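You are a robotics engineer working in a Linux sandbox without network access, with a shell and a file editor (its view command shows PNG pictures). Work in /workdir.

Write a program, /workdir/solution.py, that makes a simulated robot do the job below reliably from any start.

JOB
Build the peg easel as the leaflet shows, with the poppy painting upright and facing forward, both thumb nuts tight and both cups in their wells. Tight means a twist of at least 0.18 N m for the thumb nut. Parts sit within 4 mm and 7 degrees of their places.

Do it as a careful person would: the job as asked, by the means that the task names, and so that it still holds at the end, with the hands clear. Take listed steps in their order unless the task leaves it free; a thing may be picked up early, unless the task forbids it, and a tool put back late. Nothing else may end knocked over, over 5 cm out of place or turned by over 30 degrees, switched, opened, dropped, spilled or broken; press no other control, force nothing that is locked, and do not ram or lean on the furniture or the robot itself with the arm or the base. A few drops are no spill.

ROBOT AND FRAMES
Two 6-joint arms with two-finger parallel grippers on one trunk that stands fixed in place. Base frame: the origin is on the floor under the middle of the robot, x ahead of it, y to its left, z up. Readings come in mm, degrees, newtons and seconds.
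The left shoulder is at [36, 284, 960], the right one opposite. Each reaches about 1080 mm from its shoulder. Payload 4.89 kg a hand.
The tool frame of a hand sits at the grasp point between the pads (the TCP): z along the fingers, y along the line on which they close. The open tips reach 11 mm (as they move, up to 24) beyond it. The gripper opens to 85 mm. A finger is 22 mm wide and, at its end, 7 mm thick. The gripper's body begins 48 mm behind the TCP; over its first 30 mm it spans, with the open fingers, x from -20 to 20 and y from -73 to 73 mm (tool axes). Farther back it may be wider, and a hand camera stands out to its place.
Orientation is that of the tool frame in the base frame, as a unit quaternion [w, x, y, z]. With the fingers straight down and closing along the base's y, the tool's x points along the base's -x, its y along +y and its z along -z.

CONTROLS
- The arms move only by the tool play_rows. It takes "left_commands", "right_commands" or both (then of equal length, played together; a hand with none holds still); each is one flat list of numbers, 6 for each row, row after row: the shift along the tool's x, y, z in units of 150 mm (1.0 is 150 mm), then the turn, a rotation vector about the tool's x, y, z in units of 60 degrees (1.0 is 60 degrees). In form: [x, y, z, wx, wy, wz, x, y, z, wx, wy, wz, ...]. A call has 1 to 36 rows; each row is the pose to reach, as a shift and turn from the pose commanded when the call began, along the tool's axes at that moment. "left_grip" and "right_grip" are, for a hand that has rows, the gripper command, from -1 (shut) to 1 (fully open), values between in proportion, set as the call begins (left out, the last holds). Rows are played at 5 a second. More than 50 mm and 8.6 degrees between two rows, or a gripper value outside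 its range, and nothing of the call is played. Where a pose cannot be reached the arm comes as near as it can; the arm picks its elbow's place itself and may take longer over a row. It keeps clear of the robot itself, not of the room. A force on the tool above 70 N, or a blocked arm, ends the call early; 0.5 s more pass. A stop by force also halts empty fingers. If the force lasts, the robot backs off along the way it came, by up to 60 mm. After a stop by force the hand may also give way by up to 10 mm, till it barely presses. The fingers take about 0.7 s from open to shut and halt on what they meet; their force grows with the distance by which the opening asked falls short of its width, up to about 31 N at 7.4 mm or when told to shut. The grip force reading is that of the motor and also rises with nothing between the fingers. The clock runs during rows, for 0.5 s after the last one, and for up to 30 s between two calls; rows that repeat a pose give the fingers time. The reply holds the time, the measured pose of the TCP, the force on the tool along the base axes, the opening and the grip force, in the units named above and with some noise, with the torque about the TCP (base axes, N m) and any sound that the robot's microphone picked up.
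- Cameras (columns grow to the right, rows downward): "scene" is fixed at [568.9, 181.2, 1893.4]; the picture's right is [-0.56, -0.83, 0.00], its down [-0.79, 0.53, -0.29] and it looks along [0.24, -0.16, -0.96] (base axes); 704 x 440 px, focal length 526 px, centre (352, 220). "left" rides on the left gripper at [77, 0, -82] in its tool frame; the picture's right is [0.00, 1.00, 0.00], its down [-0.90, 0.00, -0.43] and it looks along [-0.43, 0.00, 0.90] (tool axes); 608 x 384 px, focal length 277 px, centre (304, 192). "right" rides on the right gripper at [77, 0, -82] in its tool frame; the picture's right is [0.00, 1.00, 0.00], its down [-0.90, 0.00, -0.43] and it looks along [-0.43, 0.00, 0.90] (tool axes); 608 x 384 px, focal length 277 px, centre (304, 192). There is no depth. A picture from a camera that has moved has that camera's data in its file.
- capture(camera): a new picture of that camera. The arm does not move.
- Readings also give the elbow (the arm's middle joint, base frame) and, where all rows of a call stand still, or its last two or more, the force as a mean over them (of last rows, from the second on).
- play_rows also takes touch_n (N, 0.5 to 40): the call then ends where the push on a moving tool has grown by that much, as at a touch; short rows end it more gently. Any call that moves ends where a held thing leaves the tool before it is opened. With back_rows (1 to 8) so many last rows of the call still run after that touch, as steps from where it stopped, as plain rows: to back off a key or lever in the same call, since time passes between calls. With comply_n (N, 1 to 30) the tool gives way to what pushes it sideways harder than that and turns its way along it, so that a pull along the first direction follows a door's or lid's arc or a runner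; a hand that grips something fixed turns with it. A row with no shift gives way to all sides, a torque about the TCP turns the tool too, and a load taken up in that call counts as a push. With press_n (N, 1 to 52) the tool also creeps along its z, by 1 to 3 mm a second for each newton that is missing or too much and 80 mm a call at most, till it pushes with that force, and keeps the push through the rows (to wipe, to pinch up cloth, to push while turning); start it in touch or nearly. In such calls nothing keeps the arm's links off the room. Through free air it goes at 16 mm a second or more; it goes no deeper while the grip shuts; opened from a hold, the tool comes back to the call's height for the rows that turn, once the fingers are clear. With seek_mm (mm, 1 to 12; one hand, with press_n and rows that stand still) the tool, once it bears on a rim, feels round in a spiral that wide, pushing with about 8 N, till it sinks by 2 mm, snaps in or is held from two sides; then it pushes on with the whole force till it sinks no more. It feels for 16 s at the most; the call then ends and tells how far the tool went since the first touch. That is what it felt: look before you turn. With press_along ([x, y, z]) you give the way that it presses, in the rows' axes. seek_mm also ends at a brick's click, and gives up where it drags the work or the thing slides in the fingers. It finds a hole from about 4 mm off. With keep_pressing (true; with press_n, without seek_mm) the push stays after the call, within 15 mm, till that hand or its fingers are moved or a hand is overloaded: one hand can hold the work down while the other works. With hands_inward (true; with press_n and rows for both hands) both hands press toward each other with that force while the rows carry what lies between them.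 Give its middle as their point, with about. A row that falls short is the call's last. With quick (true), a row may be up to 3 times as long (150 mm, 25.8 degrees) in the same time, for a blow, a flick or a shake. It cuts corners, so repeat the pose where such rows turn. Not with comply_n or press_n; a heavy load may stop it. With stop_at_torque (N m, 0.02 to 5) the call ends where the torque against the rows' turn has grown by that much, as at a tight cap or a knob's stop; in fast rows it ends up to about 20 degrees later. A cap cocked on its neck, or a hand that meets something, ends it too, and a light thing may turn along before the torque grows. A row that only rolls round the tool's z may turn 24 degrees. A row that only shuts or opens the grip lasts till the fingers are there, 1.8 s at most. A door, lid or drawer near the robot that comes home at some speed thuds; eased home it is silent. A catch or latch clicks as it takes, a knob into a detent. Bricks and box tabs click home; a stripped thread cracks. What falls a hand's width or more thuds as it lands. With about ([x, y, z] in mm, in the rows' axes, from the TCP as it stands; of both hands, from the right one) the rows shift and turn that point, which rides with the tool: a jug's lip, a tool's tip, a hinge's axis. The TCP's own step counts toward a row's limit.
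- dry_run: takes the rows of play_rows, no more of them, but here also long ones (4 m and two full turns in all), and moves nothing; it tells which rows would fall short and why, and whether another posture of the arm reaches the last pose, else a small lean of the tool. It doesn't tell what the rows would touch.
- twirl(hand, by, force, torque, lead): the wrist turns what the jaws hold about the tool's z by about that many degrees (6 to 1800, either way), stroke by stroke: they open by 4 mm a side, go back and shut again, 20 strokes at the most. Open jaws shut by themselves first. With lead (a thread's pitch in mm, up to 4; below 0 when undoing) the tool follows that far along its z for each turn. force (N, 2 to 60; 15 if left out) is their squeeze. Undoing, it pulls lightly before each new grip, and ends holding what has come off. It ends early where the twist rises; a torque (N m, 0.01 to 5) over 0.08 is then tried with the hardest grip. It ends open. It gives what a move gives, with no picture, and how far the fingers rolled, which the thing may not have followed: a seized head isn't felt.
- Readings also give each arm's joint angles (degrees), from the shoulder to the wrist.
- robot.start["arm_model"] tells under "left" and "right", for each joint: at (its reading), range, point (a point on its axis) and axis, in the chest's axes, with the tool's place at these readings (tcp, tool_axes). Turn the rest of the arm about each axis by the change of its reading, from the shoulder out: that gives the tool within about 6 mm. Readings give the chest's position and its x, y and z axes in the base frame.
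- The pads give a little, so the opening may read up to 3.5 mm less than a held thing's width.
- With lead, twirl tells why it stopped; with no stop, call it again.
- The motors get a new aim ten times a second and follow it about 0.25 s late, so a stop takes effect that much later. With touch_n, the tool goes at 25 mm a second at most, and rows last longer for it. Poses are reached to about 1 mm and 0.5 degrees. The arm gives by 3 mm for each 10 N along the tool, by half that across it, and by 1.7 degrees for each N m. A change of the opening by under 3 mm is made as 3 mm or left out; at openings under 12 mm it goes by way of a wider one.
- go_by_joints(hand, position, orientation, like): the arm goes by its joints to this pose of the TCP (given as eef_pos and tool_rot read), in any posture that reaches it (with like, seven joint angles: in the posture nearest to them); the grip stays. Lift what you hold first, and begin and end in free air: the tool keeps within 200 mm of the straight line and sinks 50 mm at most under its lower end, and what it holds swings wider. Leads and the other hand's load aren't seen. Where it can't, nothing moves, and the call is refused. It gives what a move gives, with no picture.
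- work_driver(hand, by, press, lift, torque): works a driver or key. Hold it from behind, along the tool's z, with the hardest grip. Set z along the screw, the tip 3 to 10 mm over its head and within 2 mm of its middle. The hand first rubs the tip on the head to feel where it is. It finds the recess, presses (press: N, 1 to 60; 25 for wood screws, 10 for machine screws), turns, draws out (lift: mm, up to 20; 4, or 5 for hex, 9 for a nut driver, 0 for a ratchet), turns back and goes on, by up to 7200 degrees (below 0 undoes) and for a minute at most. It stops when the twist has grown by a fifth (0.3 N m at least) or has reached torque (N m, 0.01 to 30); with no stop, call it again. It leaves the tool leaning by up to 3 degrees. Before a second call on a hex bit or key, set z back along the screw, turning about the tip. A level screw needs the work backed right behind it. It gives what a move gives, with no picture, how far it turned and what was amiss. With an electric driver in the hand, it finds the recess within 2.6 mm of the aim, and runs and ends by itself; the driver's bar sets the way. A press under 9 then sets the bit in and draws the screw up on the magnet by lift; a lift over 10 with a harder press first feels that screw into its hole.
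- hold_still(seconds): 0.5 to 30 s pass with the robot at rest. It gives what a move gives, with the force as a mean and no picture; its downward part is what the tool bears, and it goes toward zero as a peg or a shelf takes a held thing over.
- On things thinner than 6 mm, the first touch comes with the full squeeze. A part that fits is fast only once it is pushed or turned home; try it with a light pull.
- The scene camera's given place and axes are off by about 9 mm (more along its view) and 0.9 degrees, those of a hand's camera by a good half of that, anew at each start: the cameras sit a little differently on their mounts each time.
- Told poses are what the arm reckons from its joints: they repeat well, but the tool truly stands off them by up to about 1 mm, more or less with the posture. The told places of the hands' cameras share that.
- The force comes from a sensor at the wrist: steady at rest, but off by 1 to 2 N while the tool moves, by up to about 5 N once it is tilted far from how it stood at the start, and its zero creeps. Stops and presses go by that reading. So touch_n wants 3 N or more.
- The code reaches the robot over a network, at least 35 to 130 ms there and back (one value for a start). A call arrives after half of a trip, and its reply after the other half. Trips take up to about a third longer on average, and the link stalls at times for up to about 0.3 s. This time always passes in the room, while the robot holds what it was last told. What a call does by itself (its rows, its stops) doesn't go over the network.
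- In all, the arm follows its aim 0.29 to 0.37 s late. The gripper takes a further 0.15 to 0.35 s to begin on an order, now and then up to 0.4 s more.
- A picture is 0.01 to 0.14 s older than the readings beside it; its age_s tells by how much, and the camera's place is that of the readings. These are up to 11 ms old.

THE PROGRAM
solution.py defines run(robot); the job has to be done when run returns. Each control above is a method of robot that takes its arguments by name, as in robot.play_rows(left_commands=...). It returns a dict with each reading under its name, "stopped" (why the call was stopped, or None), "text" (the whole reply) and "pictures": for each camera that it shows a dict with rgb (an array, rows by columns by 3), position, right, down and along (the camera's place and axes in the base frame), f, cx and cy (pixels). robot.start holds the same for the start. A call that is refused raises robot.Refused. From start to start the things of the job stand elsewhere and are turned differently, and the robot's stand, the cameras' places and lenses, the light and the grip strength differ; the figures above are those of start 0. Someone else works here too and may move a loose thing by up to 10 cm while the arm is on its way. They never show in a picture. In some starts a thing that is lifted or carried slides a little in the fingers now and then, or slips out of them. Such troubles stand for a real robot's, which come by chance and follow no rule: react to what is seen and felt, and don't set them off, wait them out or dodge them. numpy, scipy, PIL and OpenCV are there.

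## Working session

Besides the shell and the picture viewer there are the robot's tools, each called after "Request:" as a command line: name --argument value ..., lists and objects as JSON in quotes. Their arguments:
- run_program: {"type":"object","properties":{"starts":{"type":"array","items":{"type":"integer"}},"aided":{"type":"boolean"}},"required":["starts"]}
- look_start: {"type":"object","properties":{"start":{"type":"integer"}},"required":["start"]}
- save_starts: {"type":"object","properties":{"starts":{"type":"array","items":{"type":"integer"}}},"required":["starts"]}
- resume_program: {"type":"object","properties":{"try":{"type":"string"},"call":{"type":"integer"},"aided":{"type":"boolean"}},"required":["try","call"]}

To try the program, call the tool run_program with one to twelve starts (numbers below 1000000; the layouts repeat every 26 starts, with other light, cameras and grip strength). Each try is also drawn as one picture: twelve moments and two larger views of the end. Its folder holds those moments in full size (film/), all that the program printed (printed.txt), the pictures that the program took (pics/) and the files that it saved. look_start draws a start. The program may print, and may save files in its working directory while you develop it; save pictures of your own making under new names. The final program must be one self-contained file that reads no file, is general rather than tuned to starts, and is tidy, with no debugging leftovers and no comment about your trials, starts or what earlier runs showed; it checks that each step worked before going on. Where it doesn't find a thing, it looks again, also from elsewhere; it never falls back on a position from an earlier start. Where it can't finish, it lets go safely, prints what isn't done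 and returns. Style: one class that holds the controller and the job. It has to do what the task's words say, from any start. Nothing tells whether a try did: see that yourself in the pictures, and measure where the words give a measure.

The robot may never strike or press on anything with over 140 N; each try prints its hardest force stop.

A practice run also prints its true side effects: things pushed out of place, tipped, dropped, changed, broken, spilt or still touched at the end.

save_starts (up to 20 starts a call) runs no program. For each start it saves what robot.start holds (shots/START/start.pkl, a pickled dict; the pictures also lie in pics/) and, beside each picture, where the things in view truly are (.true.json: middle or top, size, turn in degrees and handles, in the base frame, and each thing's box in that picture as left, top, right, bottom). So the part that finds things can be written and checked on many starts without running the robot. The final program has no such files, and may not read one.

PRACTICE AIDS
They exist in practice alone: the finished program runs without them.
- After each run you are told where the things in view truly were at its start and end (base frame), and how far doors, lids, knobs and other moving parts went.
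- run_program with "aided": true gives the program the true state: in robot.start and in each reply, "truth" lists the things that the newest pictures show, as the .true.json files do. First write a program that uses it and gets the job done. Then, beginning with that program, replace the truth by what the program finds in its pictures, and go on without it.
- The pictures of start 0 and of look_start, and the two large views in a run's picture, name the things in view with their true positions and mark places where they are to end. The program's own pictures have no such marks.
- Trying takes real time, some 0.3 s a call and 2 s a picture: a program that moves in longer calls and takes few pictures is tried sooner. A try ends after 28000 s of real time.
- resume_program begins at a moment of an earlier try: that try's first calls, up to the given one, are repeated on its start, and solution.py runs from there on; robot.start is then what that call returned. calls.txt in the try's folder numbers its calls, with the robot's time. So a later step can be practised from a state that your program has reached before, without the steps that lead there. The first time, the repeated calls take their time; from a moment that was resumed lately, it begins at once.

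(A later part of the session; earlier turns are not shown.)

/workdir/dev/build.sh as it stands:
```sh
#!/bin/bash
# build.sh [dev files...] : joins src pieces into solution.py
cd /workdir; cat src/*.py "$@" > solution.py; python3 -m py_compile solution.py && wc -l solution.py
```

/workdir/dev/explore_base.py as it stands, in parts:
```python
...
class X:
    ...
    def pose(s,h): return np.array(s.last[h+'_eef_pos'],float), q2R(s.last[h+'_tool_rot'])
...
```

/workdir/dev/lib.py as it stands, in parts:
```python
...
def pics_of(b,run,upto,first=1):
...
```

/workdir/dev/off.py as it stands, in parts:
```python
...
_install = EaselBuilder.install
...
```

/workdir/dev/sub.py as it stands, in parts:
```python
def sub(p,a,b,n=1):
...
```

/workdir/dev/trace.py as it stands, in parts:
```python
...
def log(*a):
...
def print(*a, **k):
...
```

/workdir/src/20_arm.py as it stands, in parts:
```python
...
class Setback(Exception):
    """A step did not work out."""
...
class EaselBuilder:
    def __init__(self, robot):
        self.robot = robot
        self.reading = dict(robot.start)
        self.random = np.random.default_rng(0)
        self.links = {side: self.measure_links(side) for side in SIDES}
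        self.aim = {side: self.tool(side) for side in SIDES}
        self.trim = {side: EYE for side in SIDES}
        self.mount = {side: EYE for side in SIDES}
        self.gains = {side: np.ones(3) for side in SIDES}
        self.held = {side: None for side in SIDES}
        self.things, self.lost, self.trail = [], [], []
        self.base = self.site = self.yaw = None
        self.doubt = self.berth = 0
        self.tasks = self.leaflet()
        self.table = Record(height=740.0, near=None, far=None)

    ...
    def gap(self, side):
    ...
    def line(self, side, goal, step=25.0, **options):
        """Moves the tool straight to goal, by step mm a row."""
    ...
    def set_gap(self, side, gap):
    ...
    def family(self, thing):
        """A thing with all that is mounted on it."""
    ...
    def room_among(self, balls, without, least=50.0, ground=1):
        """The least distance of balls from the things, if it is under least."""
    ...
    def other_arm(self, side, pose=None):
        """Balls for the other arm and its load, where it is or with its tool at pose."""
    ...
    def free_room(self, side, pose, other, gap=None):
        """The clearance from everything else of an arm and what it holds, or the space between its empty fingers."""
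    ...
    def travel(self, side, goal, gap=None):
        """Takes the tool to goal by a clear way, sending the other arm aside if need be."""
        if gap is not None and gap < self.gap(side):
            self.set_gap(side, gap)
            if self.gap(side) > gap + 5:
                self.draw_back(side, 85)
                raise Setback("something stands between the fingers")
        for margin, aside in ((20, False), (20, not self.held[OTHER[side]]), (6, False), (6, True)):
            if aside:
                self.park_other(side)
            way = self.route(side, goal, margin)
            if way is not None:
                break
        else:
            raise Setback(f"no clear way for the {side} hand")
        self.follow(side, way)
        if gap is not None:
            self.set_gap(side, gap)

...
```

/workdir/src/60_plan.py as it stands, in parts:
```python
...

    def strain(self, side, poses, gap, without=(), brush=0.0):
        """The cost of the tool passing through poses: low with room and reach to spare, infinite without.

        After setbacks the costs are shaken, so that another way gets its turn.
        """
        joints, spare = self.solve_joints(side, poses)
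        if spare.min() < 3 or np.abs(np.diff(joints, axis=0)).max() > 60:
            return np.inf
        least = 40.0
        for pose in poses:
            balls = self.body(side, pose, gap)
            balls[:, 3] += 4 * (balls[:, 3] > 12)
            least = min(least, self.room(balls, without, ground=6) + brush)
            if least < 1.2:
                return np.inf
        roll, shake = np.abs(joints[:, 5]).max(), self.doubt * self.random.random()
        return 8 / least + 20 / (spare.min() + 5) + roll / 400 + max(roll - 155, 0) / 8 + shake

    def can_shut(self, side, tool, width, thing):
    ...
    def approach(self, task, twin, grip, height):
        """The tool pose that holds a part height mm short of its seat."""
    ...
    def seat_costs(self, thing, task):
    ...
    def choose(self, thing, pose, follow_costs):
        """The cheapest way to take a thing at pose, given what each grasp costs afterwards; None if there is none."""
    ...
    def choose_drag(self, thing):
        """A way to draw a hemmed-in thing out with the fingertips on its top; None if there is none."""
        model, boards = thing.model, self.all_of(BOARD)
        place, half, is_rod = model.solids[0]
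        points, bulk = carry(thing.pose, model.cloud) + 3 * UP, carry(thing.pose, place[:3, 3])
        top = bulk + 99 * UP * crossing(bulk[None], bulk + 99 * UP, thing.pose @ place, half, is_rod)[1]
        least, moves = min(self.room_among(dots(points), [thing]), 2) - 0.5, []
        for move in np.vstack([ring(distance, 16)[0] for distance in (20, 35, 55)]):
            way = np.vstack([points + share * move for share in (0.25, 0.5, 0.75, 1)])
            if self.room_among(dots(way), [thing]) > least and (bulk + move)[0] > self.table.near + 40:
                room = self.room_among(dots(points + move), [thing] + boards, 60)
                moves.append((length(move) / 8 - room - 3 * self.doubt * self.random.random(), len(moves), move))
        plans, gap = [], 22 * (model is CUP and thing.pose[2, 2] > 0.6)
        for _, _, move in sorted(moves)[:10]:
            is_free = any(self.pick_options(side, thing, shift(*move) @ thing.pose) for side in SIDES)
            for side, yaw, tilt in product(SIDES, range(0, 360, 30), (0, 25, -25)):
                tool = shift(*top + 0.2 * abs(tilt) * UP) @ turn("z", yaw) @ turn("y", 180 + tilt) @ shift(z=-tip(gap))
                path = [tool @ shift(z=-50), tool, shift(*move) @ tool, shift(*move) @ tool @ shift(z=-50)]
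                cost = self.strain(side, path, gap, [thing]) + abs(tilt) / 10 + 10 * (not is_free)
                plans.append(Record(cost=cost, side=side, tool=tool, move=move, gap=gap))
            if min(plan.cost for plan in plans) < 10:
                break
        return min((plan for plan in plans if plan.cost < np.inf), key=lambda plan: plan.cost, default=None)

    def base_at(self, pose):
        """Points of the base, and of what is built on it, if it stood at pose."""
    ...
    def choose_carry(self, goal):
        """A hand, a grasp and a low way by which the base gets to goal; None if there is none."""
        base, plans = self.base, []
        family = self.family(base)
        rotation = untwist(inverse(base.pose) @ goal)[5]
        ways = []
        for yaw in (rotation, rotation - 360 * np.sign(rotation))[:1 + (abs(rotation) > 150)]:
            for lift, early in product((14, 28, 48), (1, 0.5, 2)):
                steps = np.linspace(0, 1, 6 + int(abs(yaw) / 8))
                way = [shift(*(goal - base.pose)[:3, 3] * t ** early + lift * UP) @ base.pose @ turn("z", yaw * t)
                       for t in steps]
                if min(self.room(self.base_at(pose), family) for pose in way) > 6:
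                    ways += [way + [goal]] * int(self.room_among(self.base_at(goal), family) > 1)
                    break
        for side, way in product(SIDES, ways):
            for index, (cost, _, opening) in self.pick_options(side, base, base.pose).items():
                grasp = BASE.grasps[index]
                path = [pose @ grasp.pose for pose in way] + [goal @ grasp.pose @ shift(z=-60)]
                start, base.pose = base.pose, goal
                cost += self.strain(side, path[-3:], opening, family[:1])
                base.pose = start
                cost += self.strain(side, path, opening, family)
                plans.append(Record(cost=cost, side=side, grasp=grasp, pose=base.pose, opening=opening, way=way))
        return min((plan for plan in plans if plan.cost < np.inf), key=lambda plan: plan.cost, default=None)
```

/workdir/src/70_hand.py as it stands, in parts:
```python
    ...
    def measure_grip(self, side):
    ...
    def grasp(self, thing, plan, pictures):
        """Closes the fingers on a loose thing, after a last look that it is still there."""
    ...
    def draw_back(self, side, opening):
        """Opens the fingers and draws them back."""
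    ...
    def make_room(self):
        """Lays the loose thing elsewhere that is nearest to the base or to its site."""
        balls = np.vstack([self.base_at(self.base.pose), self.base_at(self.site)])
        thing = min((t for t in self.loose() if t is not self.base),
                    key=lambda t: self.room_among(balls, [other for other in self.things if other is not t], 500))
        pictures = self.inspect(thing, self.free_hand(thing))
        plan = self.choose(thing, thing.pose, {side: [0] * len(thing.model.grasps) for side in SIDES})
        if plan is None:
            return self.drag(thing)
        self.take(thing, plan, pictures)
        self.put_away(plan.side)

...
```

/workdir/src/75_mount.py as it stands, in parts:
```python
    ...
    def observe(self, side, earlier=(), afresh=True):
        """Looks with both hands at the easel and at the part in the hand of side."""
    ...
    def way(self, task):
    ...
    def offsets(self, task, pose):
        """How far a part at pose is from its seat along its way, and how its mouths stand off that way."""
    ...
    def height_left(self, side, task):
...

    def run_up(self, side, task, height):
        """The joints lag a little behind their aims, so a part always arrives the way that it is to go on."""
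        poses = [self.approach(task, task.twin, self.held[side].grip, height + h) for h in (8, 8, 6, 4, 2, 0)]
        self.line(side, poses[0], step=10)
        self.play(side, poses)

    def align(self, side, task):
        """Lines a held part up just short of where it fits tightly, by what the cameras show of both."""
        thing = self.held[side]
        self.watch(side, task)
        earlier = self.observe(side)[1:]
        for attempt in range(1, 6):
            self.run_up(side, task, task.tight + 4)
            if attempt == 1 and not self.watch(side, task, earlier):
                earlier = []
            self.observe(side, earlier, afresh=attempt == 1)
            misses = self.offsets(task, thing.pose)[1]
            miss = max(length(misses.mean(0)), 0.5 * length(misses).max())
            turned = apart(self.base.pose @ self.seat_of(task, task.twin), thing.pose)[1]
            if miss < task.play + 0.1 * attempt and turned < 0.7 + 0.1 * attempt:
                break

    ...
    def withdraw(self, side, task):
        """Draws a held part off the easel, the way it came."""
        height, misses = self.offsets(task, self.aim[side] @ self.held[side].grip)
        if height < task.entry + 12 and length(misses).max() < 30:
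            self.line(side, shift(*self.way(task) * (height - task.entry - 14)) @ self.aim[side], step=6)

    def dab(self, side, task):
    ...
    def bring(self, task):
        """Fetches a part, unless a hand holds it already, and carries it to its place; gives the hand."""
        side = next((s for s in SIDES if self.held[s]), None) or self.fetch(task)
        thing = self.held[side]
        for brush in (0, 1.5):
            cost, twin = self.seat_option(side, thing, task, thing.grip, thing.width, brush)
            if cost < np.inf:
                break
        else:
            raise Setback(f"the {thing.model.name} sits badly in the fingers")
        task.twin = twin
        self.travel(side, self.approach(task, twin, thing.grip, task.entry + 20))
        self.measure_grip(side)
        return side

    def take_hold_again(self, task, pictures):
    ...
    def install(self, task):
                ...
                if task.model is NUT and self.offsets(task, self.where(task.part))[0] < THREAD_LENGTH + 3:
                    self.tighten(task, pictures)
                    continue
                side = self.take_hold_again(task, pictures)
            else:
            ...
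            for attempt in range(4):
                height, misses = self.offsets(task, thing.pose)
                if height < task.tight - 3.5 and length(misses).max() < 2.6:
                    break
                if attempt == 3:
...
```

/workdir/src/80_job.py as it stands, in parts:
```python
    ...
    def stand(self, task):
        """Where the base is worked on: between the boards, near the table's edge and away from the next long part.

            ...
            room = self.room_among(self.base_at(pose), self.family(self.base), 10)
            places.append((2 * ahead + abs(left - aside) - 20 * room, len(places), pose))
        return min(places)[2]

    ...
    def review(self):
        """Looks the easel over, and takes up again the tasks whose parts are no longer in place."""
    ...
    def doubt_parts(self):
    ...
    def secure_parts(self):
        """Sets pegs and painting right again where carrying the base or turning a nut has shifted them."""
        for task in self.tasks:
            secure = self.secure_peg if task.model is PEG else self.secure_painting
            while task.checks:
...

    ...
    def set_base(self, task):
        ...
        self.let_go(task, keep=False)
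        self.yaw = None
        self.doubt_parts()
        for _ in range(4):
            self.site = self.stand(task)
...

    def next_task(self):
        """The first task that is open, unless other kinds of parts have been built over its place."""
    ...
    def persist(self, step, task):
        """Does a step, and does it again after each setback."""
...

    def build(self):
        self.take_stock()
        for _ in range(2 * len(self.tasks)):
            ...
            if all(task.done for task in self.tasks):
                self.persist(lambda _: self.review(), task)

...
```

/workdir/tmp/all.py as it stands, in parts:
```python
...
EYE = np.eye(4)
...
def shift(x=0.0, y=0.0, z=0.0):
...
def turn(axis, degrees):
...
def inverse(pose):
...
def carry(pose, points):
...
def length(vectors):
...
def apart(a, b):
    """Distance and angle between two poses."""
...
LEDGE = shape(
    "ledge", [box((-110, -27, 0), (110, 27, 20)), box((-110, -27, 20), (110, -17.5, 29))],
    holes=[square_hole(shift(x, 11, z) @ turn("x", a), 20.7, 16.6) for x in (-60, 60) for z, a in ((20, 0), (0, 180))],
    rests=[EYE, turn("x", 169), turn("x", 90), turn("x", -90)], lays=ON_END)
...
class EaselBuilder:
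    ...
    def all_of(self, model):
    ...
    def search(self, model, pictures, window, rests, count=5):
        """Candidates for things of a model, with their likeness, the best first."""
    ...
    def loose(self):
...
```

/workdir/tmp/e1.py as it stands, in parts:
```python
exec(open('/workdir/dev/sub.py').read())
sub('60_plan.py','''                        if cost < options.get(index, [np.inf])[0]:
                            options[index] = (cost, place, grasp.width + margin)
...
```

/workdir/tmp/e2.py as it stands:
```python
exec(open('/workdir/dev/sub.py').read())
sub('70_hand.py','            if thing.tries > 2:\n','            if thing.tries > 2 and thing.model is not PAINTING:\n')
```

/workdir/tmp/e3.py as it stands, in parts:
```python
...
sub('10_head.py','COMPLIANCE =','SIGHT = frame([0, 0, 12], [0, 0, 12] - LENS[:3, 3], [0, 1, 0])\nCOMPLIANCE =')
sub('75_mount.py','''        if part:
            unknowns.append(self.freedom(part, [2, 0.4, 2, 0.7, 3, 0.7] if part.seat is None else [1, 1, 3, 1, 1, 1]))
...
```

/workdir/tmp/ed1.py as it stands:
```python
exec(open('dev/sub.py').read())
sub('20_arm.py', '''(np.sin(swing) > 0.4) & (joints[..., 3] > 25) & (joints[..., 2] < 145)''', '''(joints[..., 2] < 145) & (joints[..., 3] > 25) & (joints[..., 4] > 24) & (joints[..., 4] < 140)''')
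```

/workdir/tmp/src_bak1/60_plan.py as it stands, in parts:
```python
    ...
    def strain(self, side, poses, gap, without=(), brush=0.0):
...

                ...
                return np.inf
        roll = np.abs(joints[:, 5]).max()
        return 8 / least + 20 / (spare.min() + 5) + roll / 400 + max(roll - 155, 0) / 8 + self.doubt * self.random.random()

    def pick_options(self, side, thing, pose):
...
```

View /workdir/tmp/v1.png

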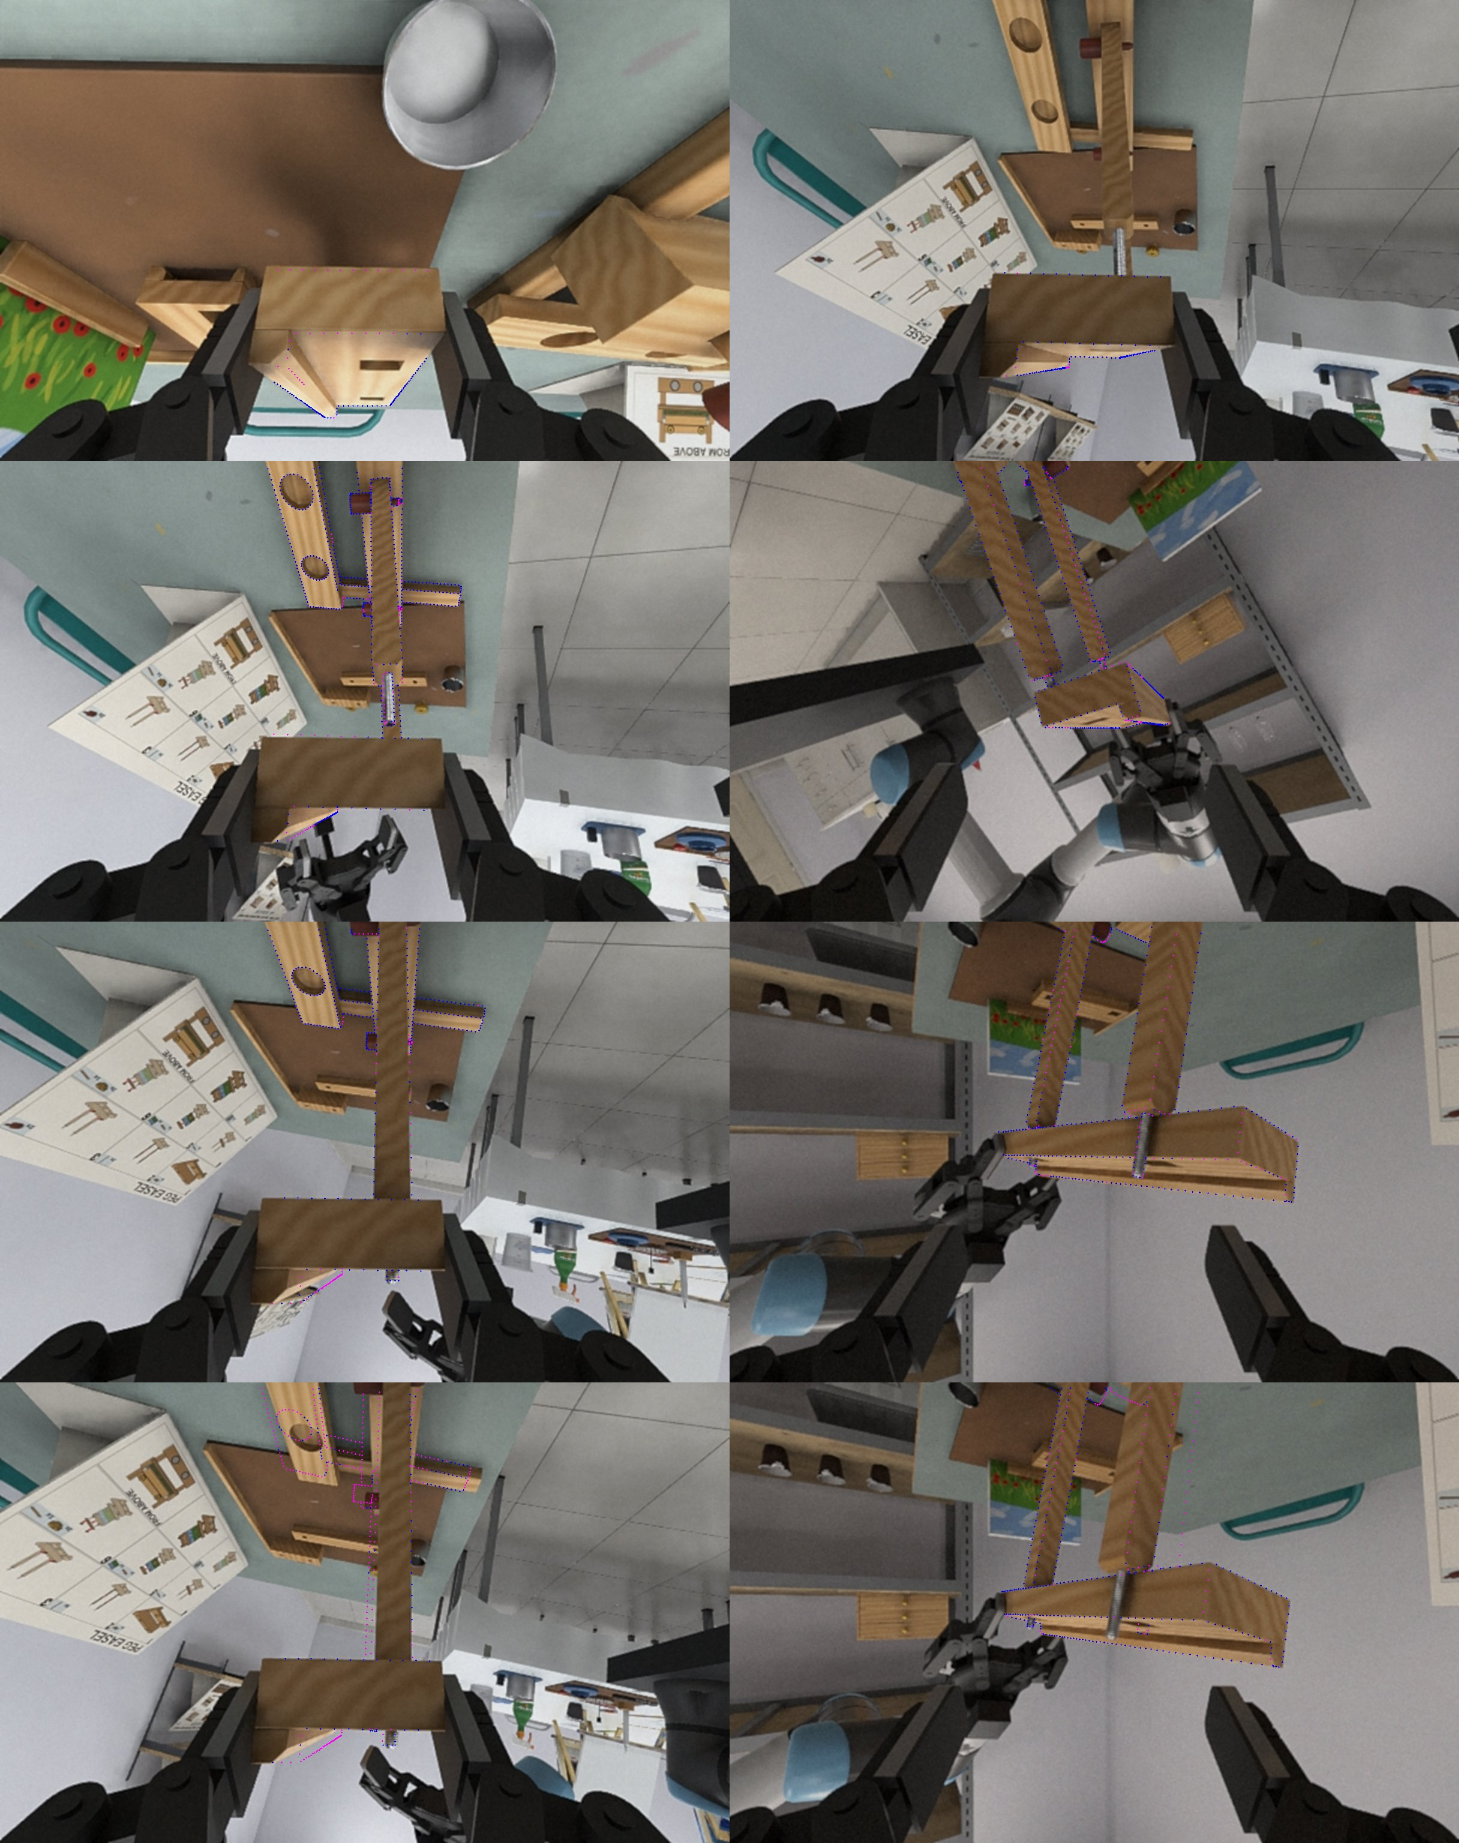

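```bash
cd /workdir; python3 - <<'E'
import re,glob,numpy as np,collections
ch=collections.defaultdict(list); shut=[]; ent=collections.defaultdict(list)
for d in sorted(glob.glob('runs/0[678]*_*')):
    try: L=open(d+'/log.txt').read().split('\n')
    except: continue
    cur=None; k=0
    for i,l in enumerate(L):
        m=re.search(r'\] grasp \w+ (\w+)',l)
        if m: cur=m[1]; k=0
        m=re.search(r'  grip like ([\d.]+) change \[(.*)\]',l)
        if m:
            k+=1
            if k==2: ch[cur].append((abs(float(m[2].split()[4])),d[5:]))
        m=re.search(r"\{'\w+_grip': -1.0\} pos .* F \[(.*?)\] T .* gap ([\d.]+)",l)
        if m and float(m[2])<5 and np.linalg.norm([float(x) for x in m[1].split()])>9: shut.append((d[5:],l[:120]))
for k,v in ch.items():
    a=np.array([x[0] for x in v]); print(k,len(a),np.percentile(a,[50,90,97]).round(1),[(round(x),y) for x,y in sorted(v)[-6:] if x>5])
print(len(shut)); [print(s) for s in shut[:10]]
E
grep -h "entered False" runs/0[678]*/log.txt | wc -l; grep -h "entered True" runs/0[678]*/log.txt | wc -l
```

```text
upright 137 [0.4 1.1 2.5] [(5, '062_start2014')]
peg 153 [0.6 1.4 1.9] []
ledge 66 [0.  0.5 2.8] [(11, '080_start2056')]
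painting 74 [0.6 1.8 3.1] []
holder 65 [0.1 0.3 0.7] []
rail 64 [0.4 1.3 1.4] []
nut 139 [0.9 2.6 3.1] []
cup 155 [0.2 0.8 1.2] [(7, '080_start2054'), (8, '079_start2049')]
1
('080_start2057', "[638]     l  {'left_grip': -1.0} pos [ 688.1  -99.6 1040.8] F [-6.8  7.1 27.3] T [0.69 0.17 0.  ] gap 3.2  ")
28
782
```

```bash
cd /workdir; export OMP_NUM_THREADS=1 OPENBLAS_NUM_THREADS=1; cp -r src tmp/src_bak12; cat dev/sub.py
cat > tmp/ed.py <<'E'
exec(open('/workdir/dev/sub.py').read())
sub('20_arm.py','''        if gap is not None and gap < self.gap(side):
            self.set_gap(side, gap)
''','''        if gap is not None and gap < self.gap(side) - 3:
            other = self.other_arm(side)
            if min(self.free_room(side, self.aim[side], other, g) for g in np.linspace(gap, self.gap(side), 4)) < 5:
                self.draw_back(side, gap)
            self.set_gap(side, gap)
''')
sub('20_arm.py','''        self.base = self.site = self.yaw = None
''','''        self.base = self.site = self.yaw = None
        self.secured_at = EYE
''')
sub('60_plan.py','''                cost += self.strain(side, path[-3:], opening, family[:1])
''','''                cost += self.strain(side, path[-3:], opening, family[:1], brush=4)
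''')
sub('70_hand.py','''        thing = min((t for t in self.loose() if t is not self.base),
                    key=lambda t: self.room_among(balls, [other for other in self.things if other is not t], 500))
''','''        thing = min((t for t in self.loose() if t is not self.base), key=lambda t: 15 * self.shake()
                    + self.room_among(balls, [other for other in self.things if other is not t], 500))
''')
sub('20_arm.py','''    def strain(self, side, poses, gap, without=(), brush=0.0):
        """The cost of the tool passing through poses: low with room and reach to spare, infinite without.

        After setbacks the costs are shaken, so that another way gets its turn.
        """
''','''    def shake(self):
        """A random extra cost that grows with the setbacks, so that another way gets its turn."""
        return self.doubt * self.random.random()

    def strain(self, side, poses, gap, without=(), brush=0.0):
        """The cost of the tool passing through poses: low with room and reach to spare, infinite without."""
''')
sub('20_arm.py','''        roll, shake = np.abs(joints[:, 5]).max(), self.doubt * self.random.random()
        return 8 / least + 20 / (spare.min() + 5) + roll / 400 + max(roll - 155, 0) / 8 + shake
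''','''        roll = np.abs(joints[:, 5]).max()
        return 8 / least + 20 / (spare.min() + 5) + roll / 400 + max(roll - 155, 0) / 8 + self.shake()
''')
sub('60_plan.py','3 * self.doubt * self.random.random()','3 * self.shake()')
sub('80_job.py','''abs(left - aside) - 20 * room, len(places), pose))''','''abs(left - aside) - 20 * room + 40 * self.shake(), len(places), pose))''')
sub('75_mount.py','''    def run_up(self, side, task, height):''','''    def skew(self, side, task):
        """By how much one mouth of a held part is ahead of the other."""
        return np.ptp(carry(self.aim[side] @ self.held[side].grip, task.mouths) @ self.way(task))

    def is_inside(self, side, task):
        return self.height_left(side, task) + max(self.skew(side, task) / 2 - 1.5, 0) < task.tight - 3.5

    def run_up(self, side, task, height):''')
sub('75_mount.py','''        earlier = self.observe(side)[1:]
        for attempt in range(1, 6):
''','''        earlier = self.observe(side)[1:]
        if task.entry > task.tight:
            self.line(side, self.approach(task, task.twin, thing.grip, task.entry + 12), step=10)
        for attempt in range(1, 6):
''')
sub('75_mount.py','''        height, misses = self.offsets(task, self.aim[side] @ self.held[side].grip)
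        if height < task.entry + 12 and length(misses).max() < 30:
''','''        height, misses = self.offsets(task, self.aim[side] @ self.held[side].grip)
        height -= self.skew(side, task) / 2
        if height < task.entry + 12 and length(misses).max() < 30:
''')
sub('75_mount.py','''            self.observe(side)
        return self.height_left(side, task) < inside
''','''            self.observe(side)
        return self.is_inside(side, task)
''')
sub('75_mount.py','''                self.observe(side)
                if self.height_left(side, task) < short + 2:
                    return
''','''                self.observe(side)
                if self.skew(side, task) > 12:
                    raise Setback(f"the {thing.model.name} is caught at one end")
                if self.height_left(side, task) < short + 2:
                    return
''')
sub('75_mount.py','''                height, misses = self.offsets(task, thing.pose)
                if height < task.tight - 3.5 and length(misses).max() < 2.6:
''','''                if self.is_inside(side, task) and length(self.offsets(task, thing.pose)[1]).max() < 2.6:
''')
sub('75_mount.py','''        """Fetches a part, unless a hand holds it already, and carries it to its place; gives the hand."""
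''','''        """Fetches a part, unless a hand holds it already, and carries it to its place; gives the hand.

        The ledge arrives higher up, as it may droop in the fingers on the way.
        """
''')
sub('75_mount.py','''        self.travel(side, self.approach(task, twin, thing.grip, task.entry + 20))
        self.measure_grip(side)
        return side
''','''        high = self.approach(task, twin, thing.grip, task.entry + 55)
        is_high = task.model is LEDGE and self.strain(side, [high], thing.width, [thing]) < np.inf
        self.travel(side, high if is_high else self.approach(task, twin, thing.grip, task.entry + 20))
        self.measure_grip(side)
        if is_high:
            self.line(side, self.approach(task, twin, thing.grip, task.entry + 20), step=12)
        return side
''')
sub('80_job.py','''        """Sets pegs and painting right again where carrying the base or turning a nut has shifted them."""
        for task in self.tasks:
''','''        """Sets pegs and painting right again where moving the base or turning a nut has shifted them."""
        if any(self.held.values()):
            return
        distance, turned = apart(self.base.pose, self.secured_at)
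        if distance > 7 or turned > 3:
            self.doubt_parts()
        self.secured_at = self.base.pose
        for task in self.tasks:
''')
sub('80_job.py','''        self.yaw = None
        self.doubt_parts()
''','''        self.yaw, self.secured_at = None, EYE
''')
sub('80_job.py','''    def build(self):
''','''    def finish(self, _):
        self.secure_parts()
        self.review()

    def build(self):
''')
sub('80_job.py','self.persist(lambda _: self.review(), task)','self.persist(self.finish, task)')
E
python3 tmp/ed.py; awk 'length>120' src/*.py; diff -r tmp/src_bak12 src | grep -c '^>'
cat >> dev/lib.py <<'E'
_load4=load
def load(path):
    b,e=_load4(path); vars(b).setdefault('secured_at',EYE); return b,e
E
cat > tmp/car.py <<'E'
exec(open('/workdir/dev/lib.py').read())
for ck in ('c0392_move','c0477_move'):
    b,_=load(f'/workdir/runs/080_start2056/{ck}.pkl'); base=b.base; goal=b.site
    if '392' in ck: base.pose=shift(-.2,-2.4)@base.pose
    p=b.choose_carry(goal); print(ck,p and (p.side,p.cost))
    for b.doubt in (0,1,1,2,2,3,3):
        s=b.stand(b.tasks[4]); print(b.doubt,s[:2,3].round(),round(b.room_among(b.base_at(s),b.family(base)),1),end=' | ')
    print()
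for d in sorted(glob.glob('/workdir/runs/07[89]_*')):
    fs=sorted(glob.glob(d+'/c*_install.pkl'))
    for f in fs:
        b,_=load(f); task=b.next_task()
        if task and task.model is LEDGE and not any(b.held.values()):
            t=b.all_of(LEDGE)[0]; p=b.choose(t,t.pose,b.seat_costs(t,task))
            if p: print(d[-4:],p.side,round(b.strain(p.side,[b.approach(task,EYE,inverse(p.grasp.pose),task.entry+55)],54,[t]),1),end=' | ')
            break
E
python3 tmp/car.py
```

```text
def sub(p,a,b,n=1):
    p='/workdir/src/'+p; s=open(p).read(); assert a in s,(p,a); open(p,'w').write(s.replace(a,b) if n==0 else s.replace(a,b,n))
def swap(p,start,end,new):
    p='/workdir/src/'+p; s=open(p).read(); a=s.index(start); b=s.index(end,a+1) if end else len(s); open(p,'w').write(s[:a]+new+s[b:])
8
c0392_move ('left', np.float64(20.144462311882062))
0 [ 758. -142.] 9.9 | 1 [ 758. -142.] 9.9 | 1 [ 758. -142.] 9.9 | 2 [ 758. -142.] 9.9 | 2 [ 758. -142.] 9.9 | 3 [ 758. -142.] 9.9 | 3 [ 758. -142.] 9.9 | 
c0477_move ('left', np.float64(19.661047208298566))
0 [ 758. -142.] 9.9 | 1 [ 758. -142.] 9.9 | 1 [ 758. -142.] 9.9 | 2 [ 758. -142.] 9.9 | 2 [ 758. -142.] 9.9 | 3 [ 758. -142.] 9.9 | 3 [ 758. -142.] 9.9 | Traceback (most recent call last):
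  File "/workdir/tmp/ed.py", line 22, in <module>
    sub('20_arm.py','''    def strain(self, side, poses, gap, without=(), brush=0.0):
    ~~~^^^^^^^^^^^^^^^^^^^^^^^^^^^^^^^^^^^^^^^^^^^^^^^^^^^^^^^^^^^^^^^^^^^^^^^^^^^^^^
            """The cost of the tool passing through poses: low with room and reach to spare, infinite without.
            ^^^^^^^^^^^^^^^^^^^^^^^^^^^^^^^^^^^^^^^^^^^^^^^^^^^^^^^^^^^^^^^^^^^^^^^^^^^^^^^^^^^^^^^^^^^^^^^^^^
    ...<8 lines>...
            """The cost of the tool passing through poses: low with room and reach to spare, infinite without."""
            ^^^^^^^^^^^^^^^^^^^^^^^^^^^^^^^^^^^^^^^^^^^^^^^^^^^^^^^^^^^^^^^^^^^^^^^^^^^^^^^^^^^^^^^^^^^^^^^^^^^^^
    ''')
    ^^^^
  File "<string>", line 2, in sub
AssertionError: ('/workdir/src/20_arm.py', '    def strain(self, side, poses, gap, without=(), brush=0.0):\n        """The cost of the tool passing through poses: low with room and reach to spare, infinite without.\n\n        After setbacks the costs are shaken, so that another way gets its turn.\n        """\n')
Traceback (most recent call last):
  File "/workdir/tmp/car.py", line 15, in <module>
    if p: print(d[-4:],p.side,round(b.strain(p.side,[b.approach(task,EYE,inverse(p.grasp.pose),task.entry+55)],54,[t]),1),end=' | ')
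                                    ~~~~~~~~^^^^^^^^^^^^^^^^^^^^^^^^^^^^^^^^^^^^^^^^^^^^^^^^^^^^^^^^^^^^^^^^^^^^^^^^^^
  File "/workdir/tmp/all.py", line 1532, in strain
    if spare.min() < 3 or np.abs(np.diff(joints, axis=0)).max() > 60:
                          ~~~~~~~~~~~~~~~~~~~~~~~~~~~~~~~~~~~^^
ValueError: zero-size array to reduction operation maximum which has no identity
```

```bash
cd /workdir; export OMP_NUM_THREADS=1 OPENBLAS_NUM_THREADS=1; cp tmp/src_bak12/* src/
python3 - <<'E'
s=open('/workdir/tmp/ed.py').read()
s=s.replace("sub('20_arm.py','''    def strain","sub('60_plan.py','''    def strain").replace("sub('20_arm.py','''        roll, shake","sub('60_plan.py','''        roll, shake")
a=s.index("''','''        high = self.approach"); b=s.index("        return side\n''')",a)
s=s[:a]+"""''','''        high, low = (self.approach(task, twin, thing.grip, task.entry + extra) for extra in (55, 20))
        is_high = task.model is LEDGE and self.strain(side, [high, low], thing.width, [thing]) < np.inf
        self.travel(side, high if is_high else low)
        self.measure_grip(side)
        if is_high:
            self.line(side, self.approach(task, twin, thing.grip, task.entry + 20), step=12)
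"""+s[b:]
open('/workdir/tmp/ed.py','w').write(s)
E
python3 tmp/ed.py; awk 'length>120' src/*.py; diff -r tmp/src_bak12 src | grep -c '^>'
sed -i 's/\[b.approach(task,EYE,inverse(p.grasp.pose),task.entry+55)\]/[b.approach(task,EYE,inverse(p.grasp.pose),task.entry+h) for h in (55,20)]/' tmp/car.py; python3 tmp/car.py
```

```text
53
c0392_move ('left', np.float64(20.144462311882062))
0 [ 758. -142.] 9.9 | 1 [ 758. -138.] 11.1 | 1 [ 758. -142.] 9.9 | 2 [ 758. -138.] 11.1 | 2 [ 758. -142.] 9.9 | 3 [ 758. -138.] 11.1 | 3 [ 758. -138.] 11.1 | 
c0477_move ('left', np.float64(19.661047208298566))
0 [ 758. -142.] 9.9 | 1 [ 758. -134.] 13.4 | 1 [ 758. -126.] 18.5 | 2 [ 758. -138.] 11.1 | 2 [ 758. -142.] 9.9 | 3 [ 758. -138.] 11.1 | 3 [ 758. -142.] 9.9 | 
2031 right 0.5 | 2032 right 0.5 | 2033 right 0.5 | 2034 right 0.5 | 2035 right 0.6 | 2036 right 0.5 | 2037 right 0.5 | 2038 right 0.5 | 2039 right 0.5 | 2040 right 0.5 | 2041 right 0.5 | 2042 right 0.5 | 2039 right 0.5 | 2043 right 0.5 | 2044 right 0.5 | 2045 left 0.5 | 2046 right 0.5 | 2047 right 0.5 | 2048 right 0.5 | 2049 right 0.5 | 2050 right 0.5 | 2051 right 0.5 | 2052 right 0.5 | 2053 right 0.5 | 
```

```bash
cd /workdir; export OMP_NUM_THREADS=1 OPENBLAS_NUM_THREADS=1
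cat > tmp/ed.py <<'E'
exec(open('/workdir/dev/sub.py').read())
sub('20_arm.py','''            other = self.other_arm(side)
            if min(self.free_room(side, self.aim[side], other, g) for g in np.linspace(gap, self.gap(side), 4)) < 5:
                self.draw_back(side, gap)
''','''            other = self.other_arm(side)
            now, *shutting = (self.free_room(side, self.aim[side], other, g) for g in np.linspace(self.gap(side), gap, 4))
            if min(shutting) < min(now - 2, 5):
                self.travel(side, self.aim[side] @ shift(z=-20))
''')
sub('20_arm.py','''            other = self.other_arm(side)
            now, *shutting = (self.free_room(side, self.aim[side], other, g) for g in np.linspace(self.gap(side), gap, 4))
''','''            other, gaps = self.other_arm(side), np.linspace(self.gap(side), gap, 4)
            now, *shutting = (self.free_room(side, self.aim[side], other, each) for each in gaps)
''')
sub('20_arm.py','''        """Takes the tool to goal by a clear way, sending the other arm aside if need be."""
''','''        """Takes the tool to goal by a clear way, sending the other arm aside if need be.

        Fingers reach farther as they shut, so the hand first makes room for that.
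        """
''')
E
python3 tmp/ed.py; awk 'length>120' src/*.py
cat > tmp/t.py <<'E'
exec(open('/workdir/dev/lib.py').read())
b,_=load('/workdir/runs/080_start2057/c0639_recover.pkl')
caps=[int(l.split()[0]) for l in open('/workdir/runs/080_start2057/calls.txt') if 'capture' in l]
pics=sorted((int(f.split('/')[-1].split('_')[0]),f) for f in glob.glob('/workdir/runs/080_start2057/pics/*.png')); pics=[p for p in pics if p[0]>0]
n=dict(zip(caps,pics))[637][0]; p=pics_of(b,'080_start2057',n,n)[0]; pose=p.tools['left']; print(pose[:3,3])
o=b.other_arm('left')
for back in (0,20): print([round(b.free_room('left',pose@shift(z=-back),o,g),1) for g in np.linspace(85,0,4)])
E
python3 tmp/t.py; dev/build.sh dev/trace.py
```

```text
[ 691.27 -102.03 1026.53]
[np.float64(14.4), np.float64(3.6), np.float64(-4.2), np.float64(-0.9)]
[np.float64(13.5), np.float64(13.5), np.float64(13.5), np.float64(13.5)]
2717 solution.py
```

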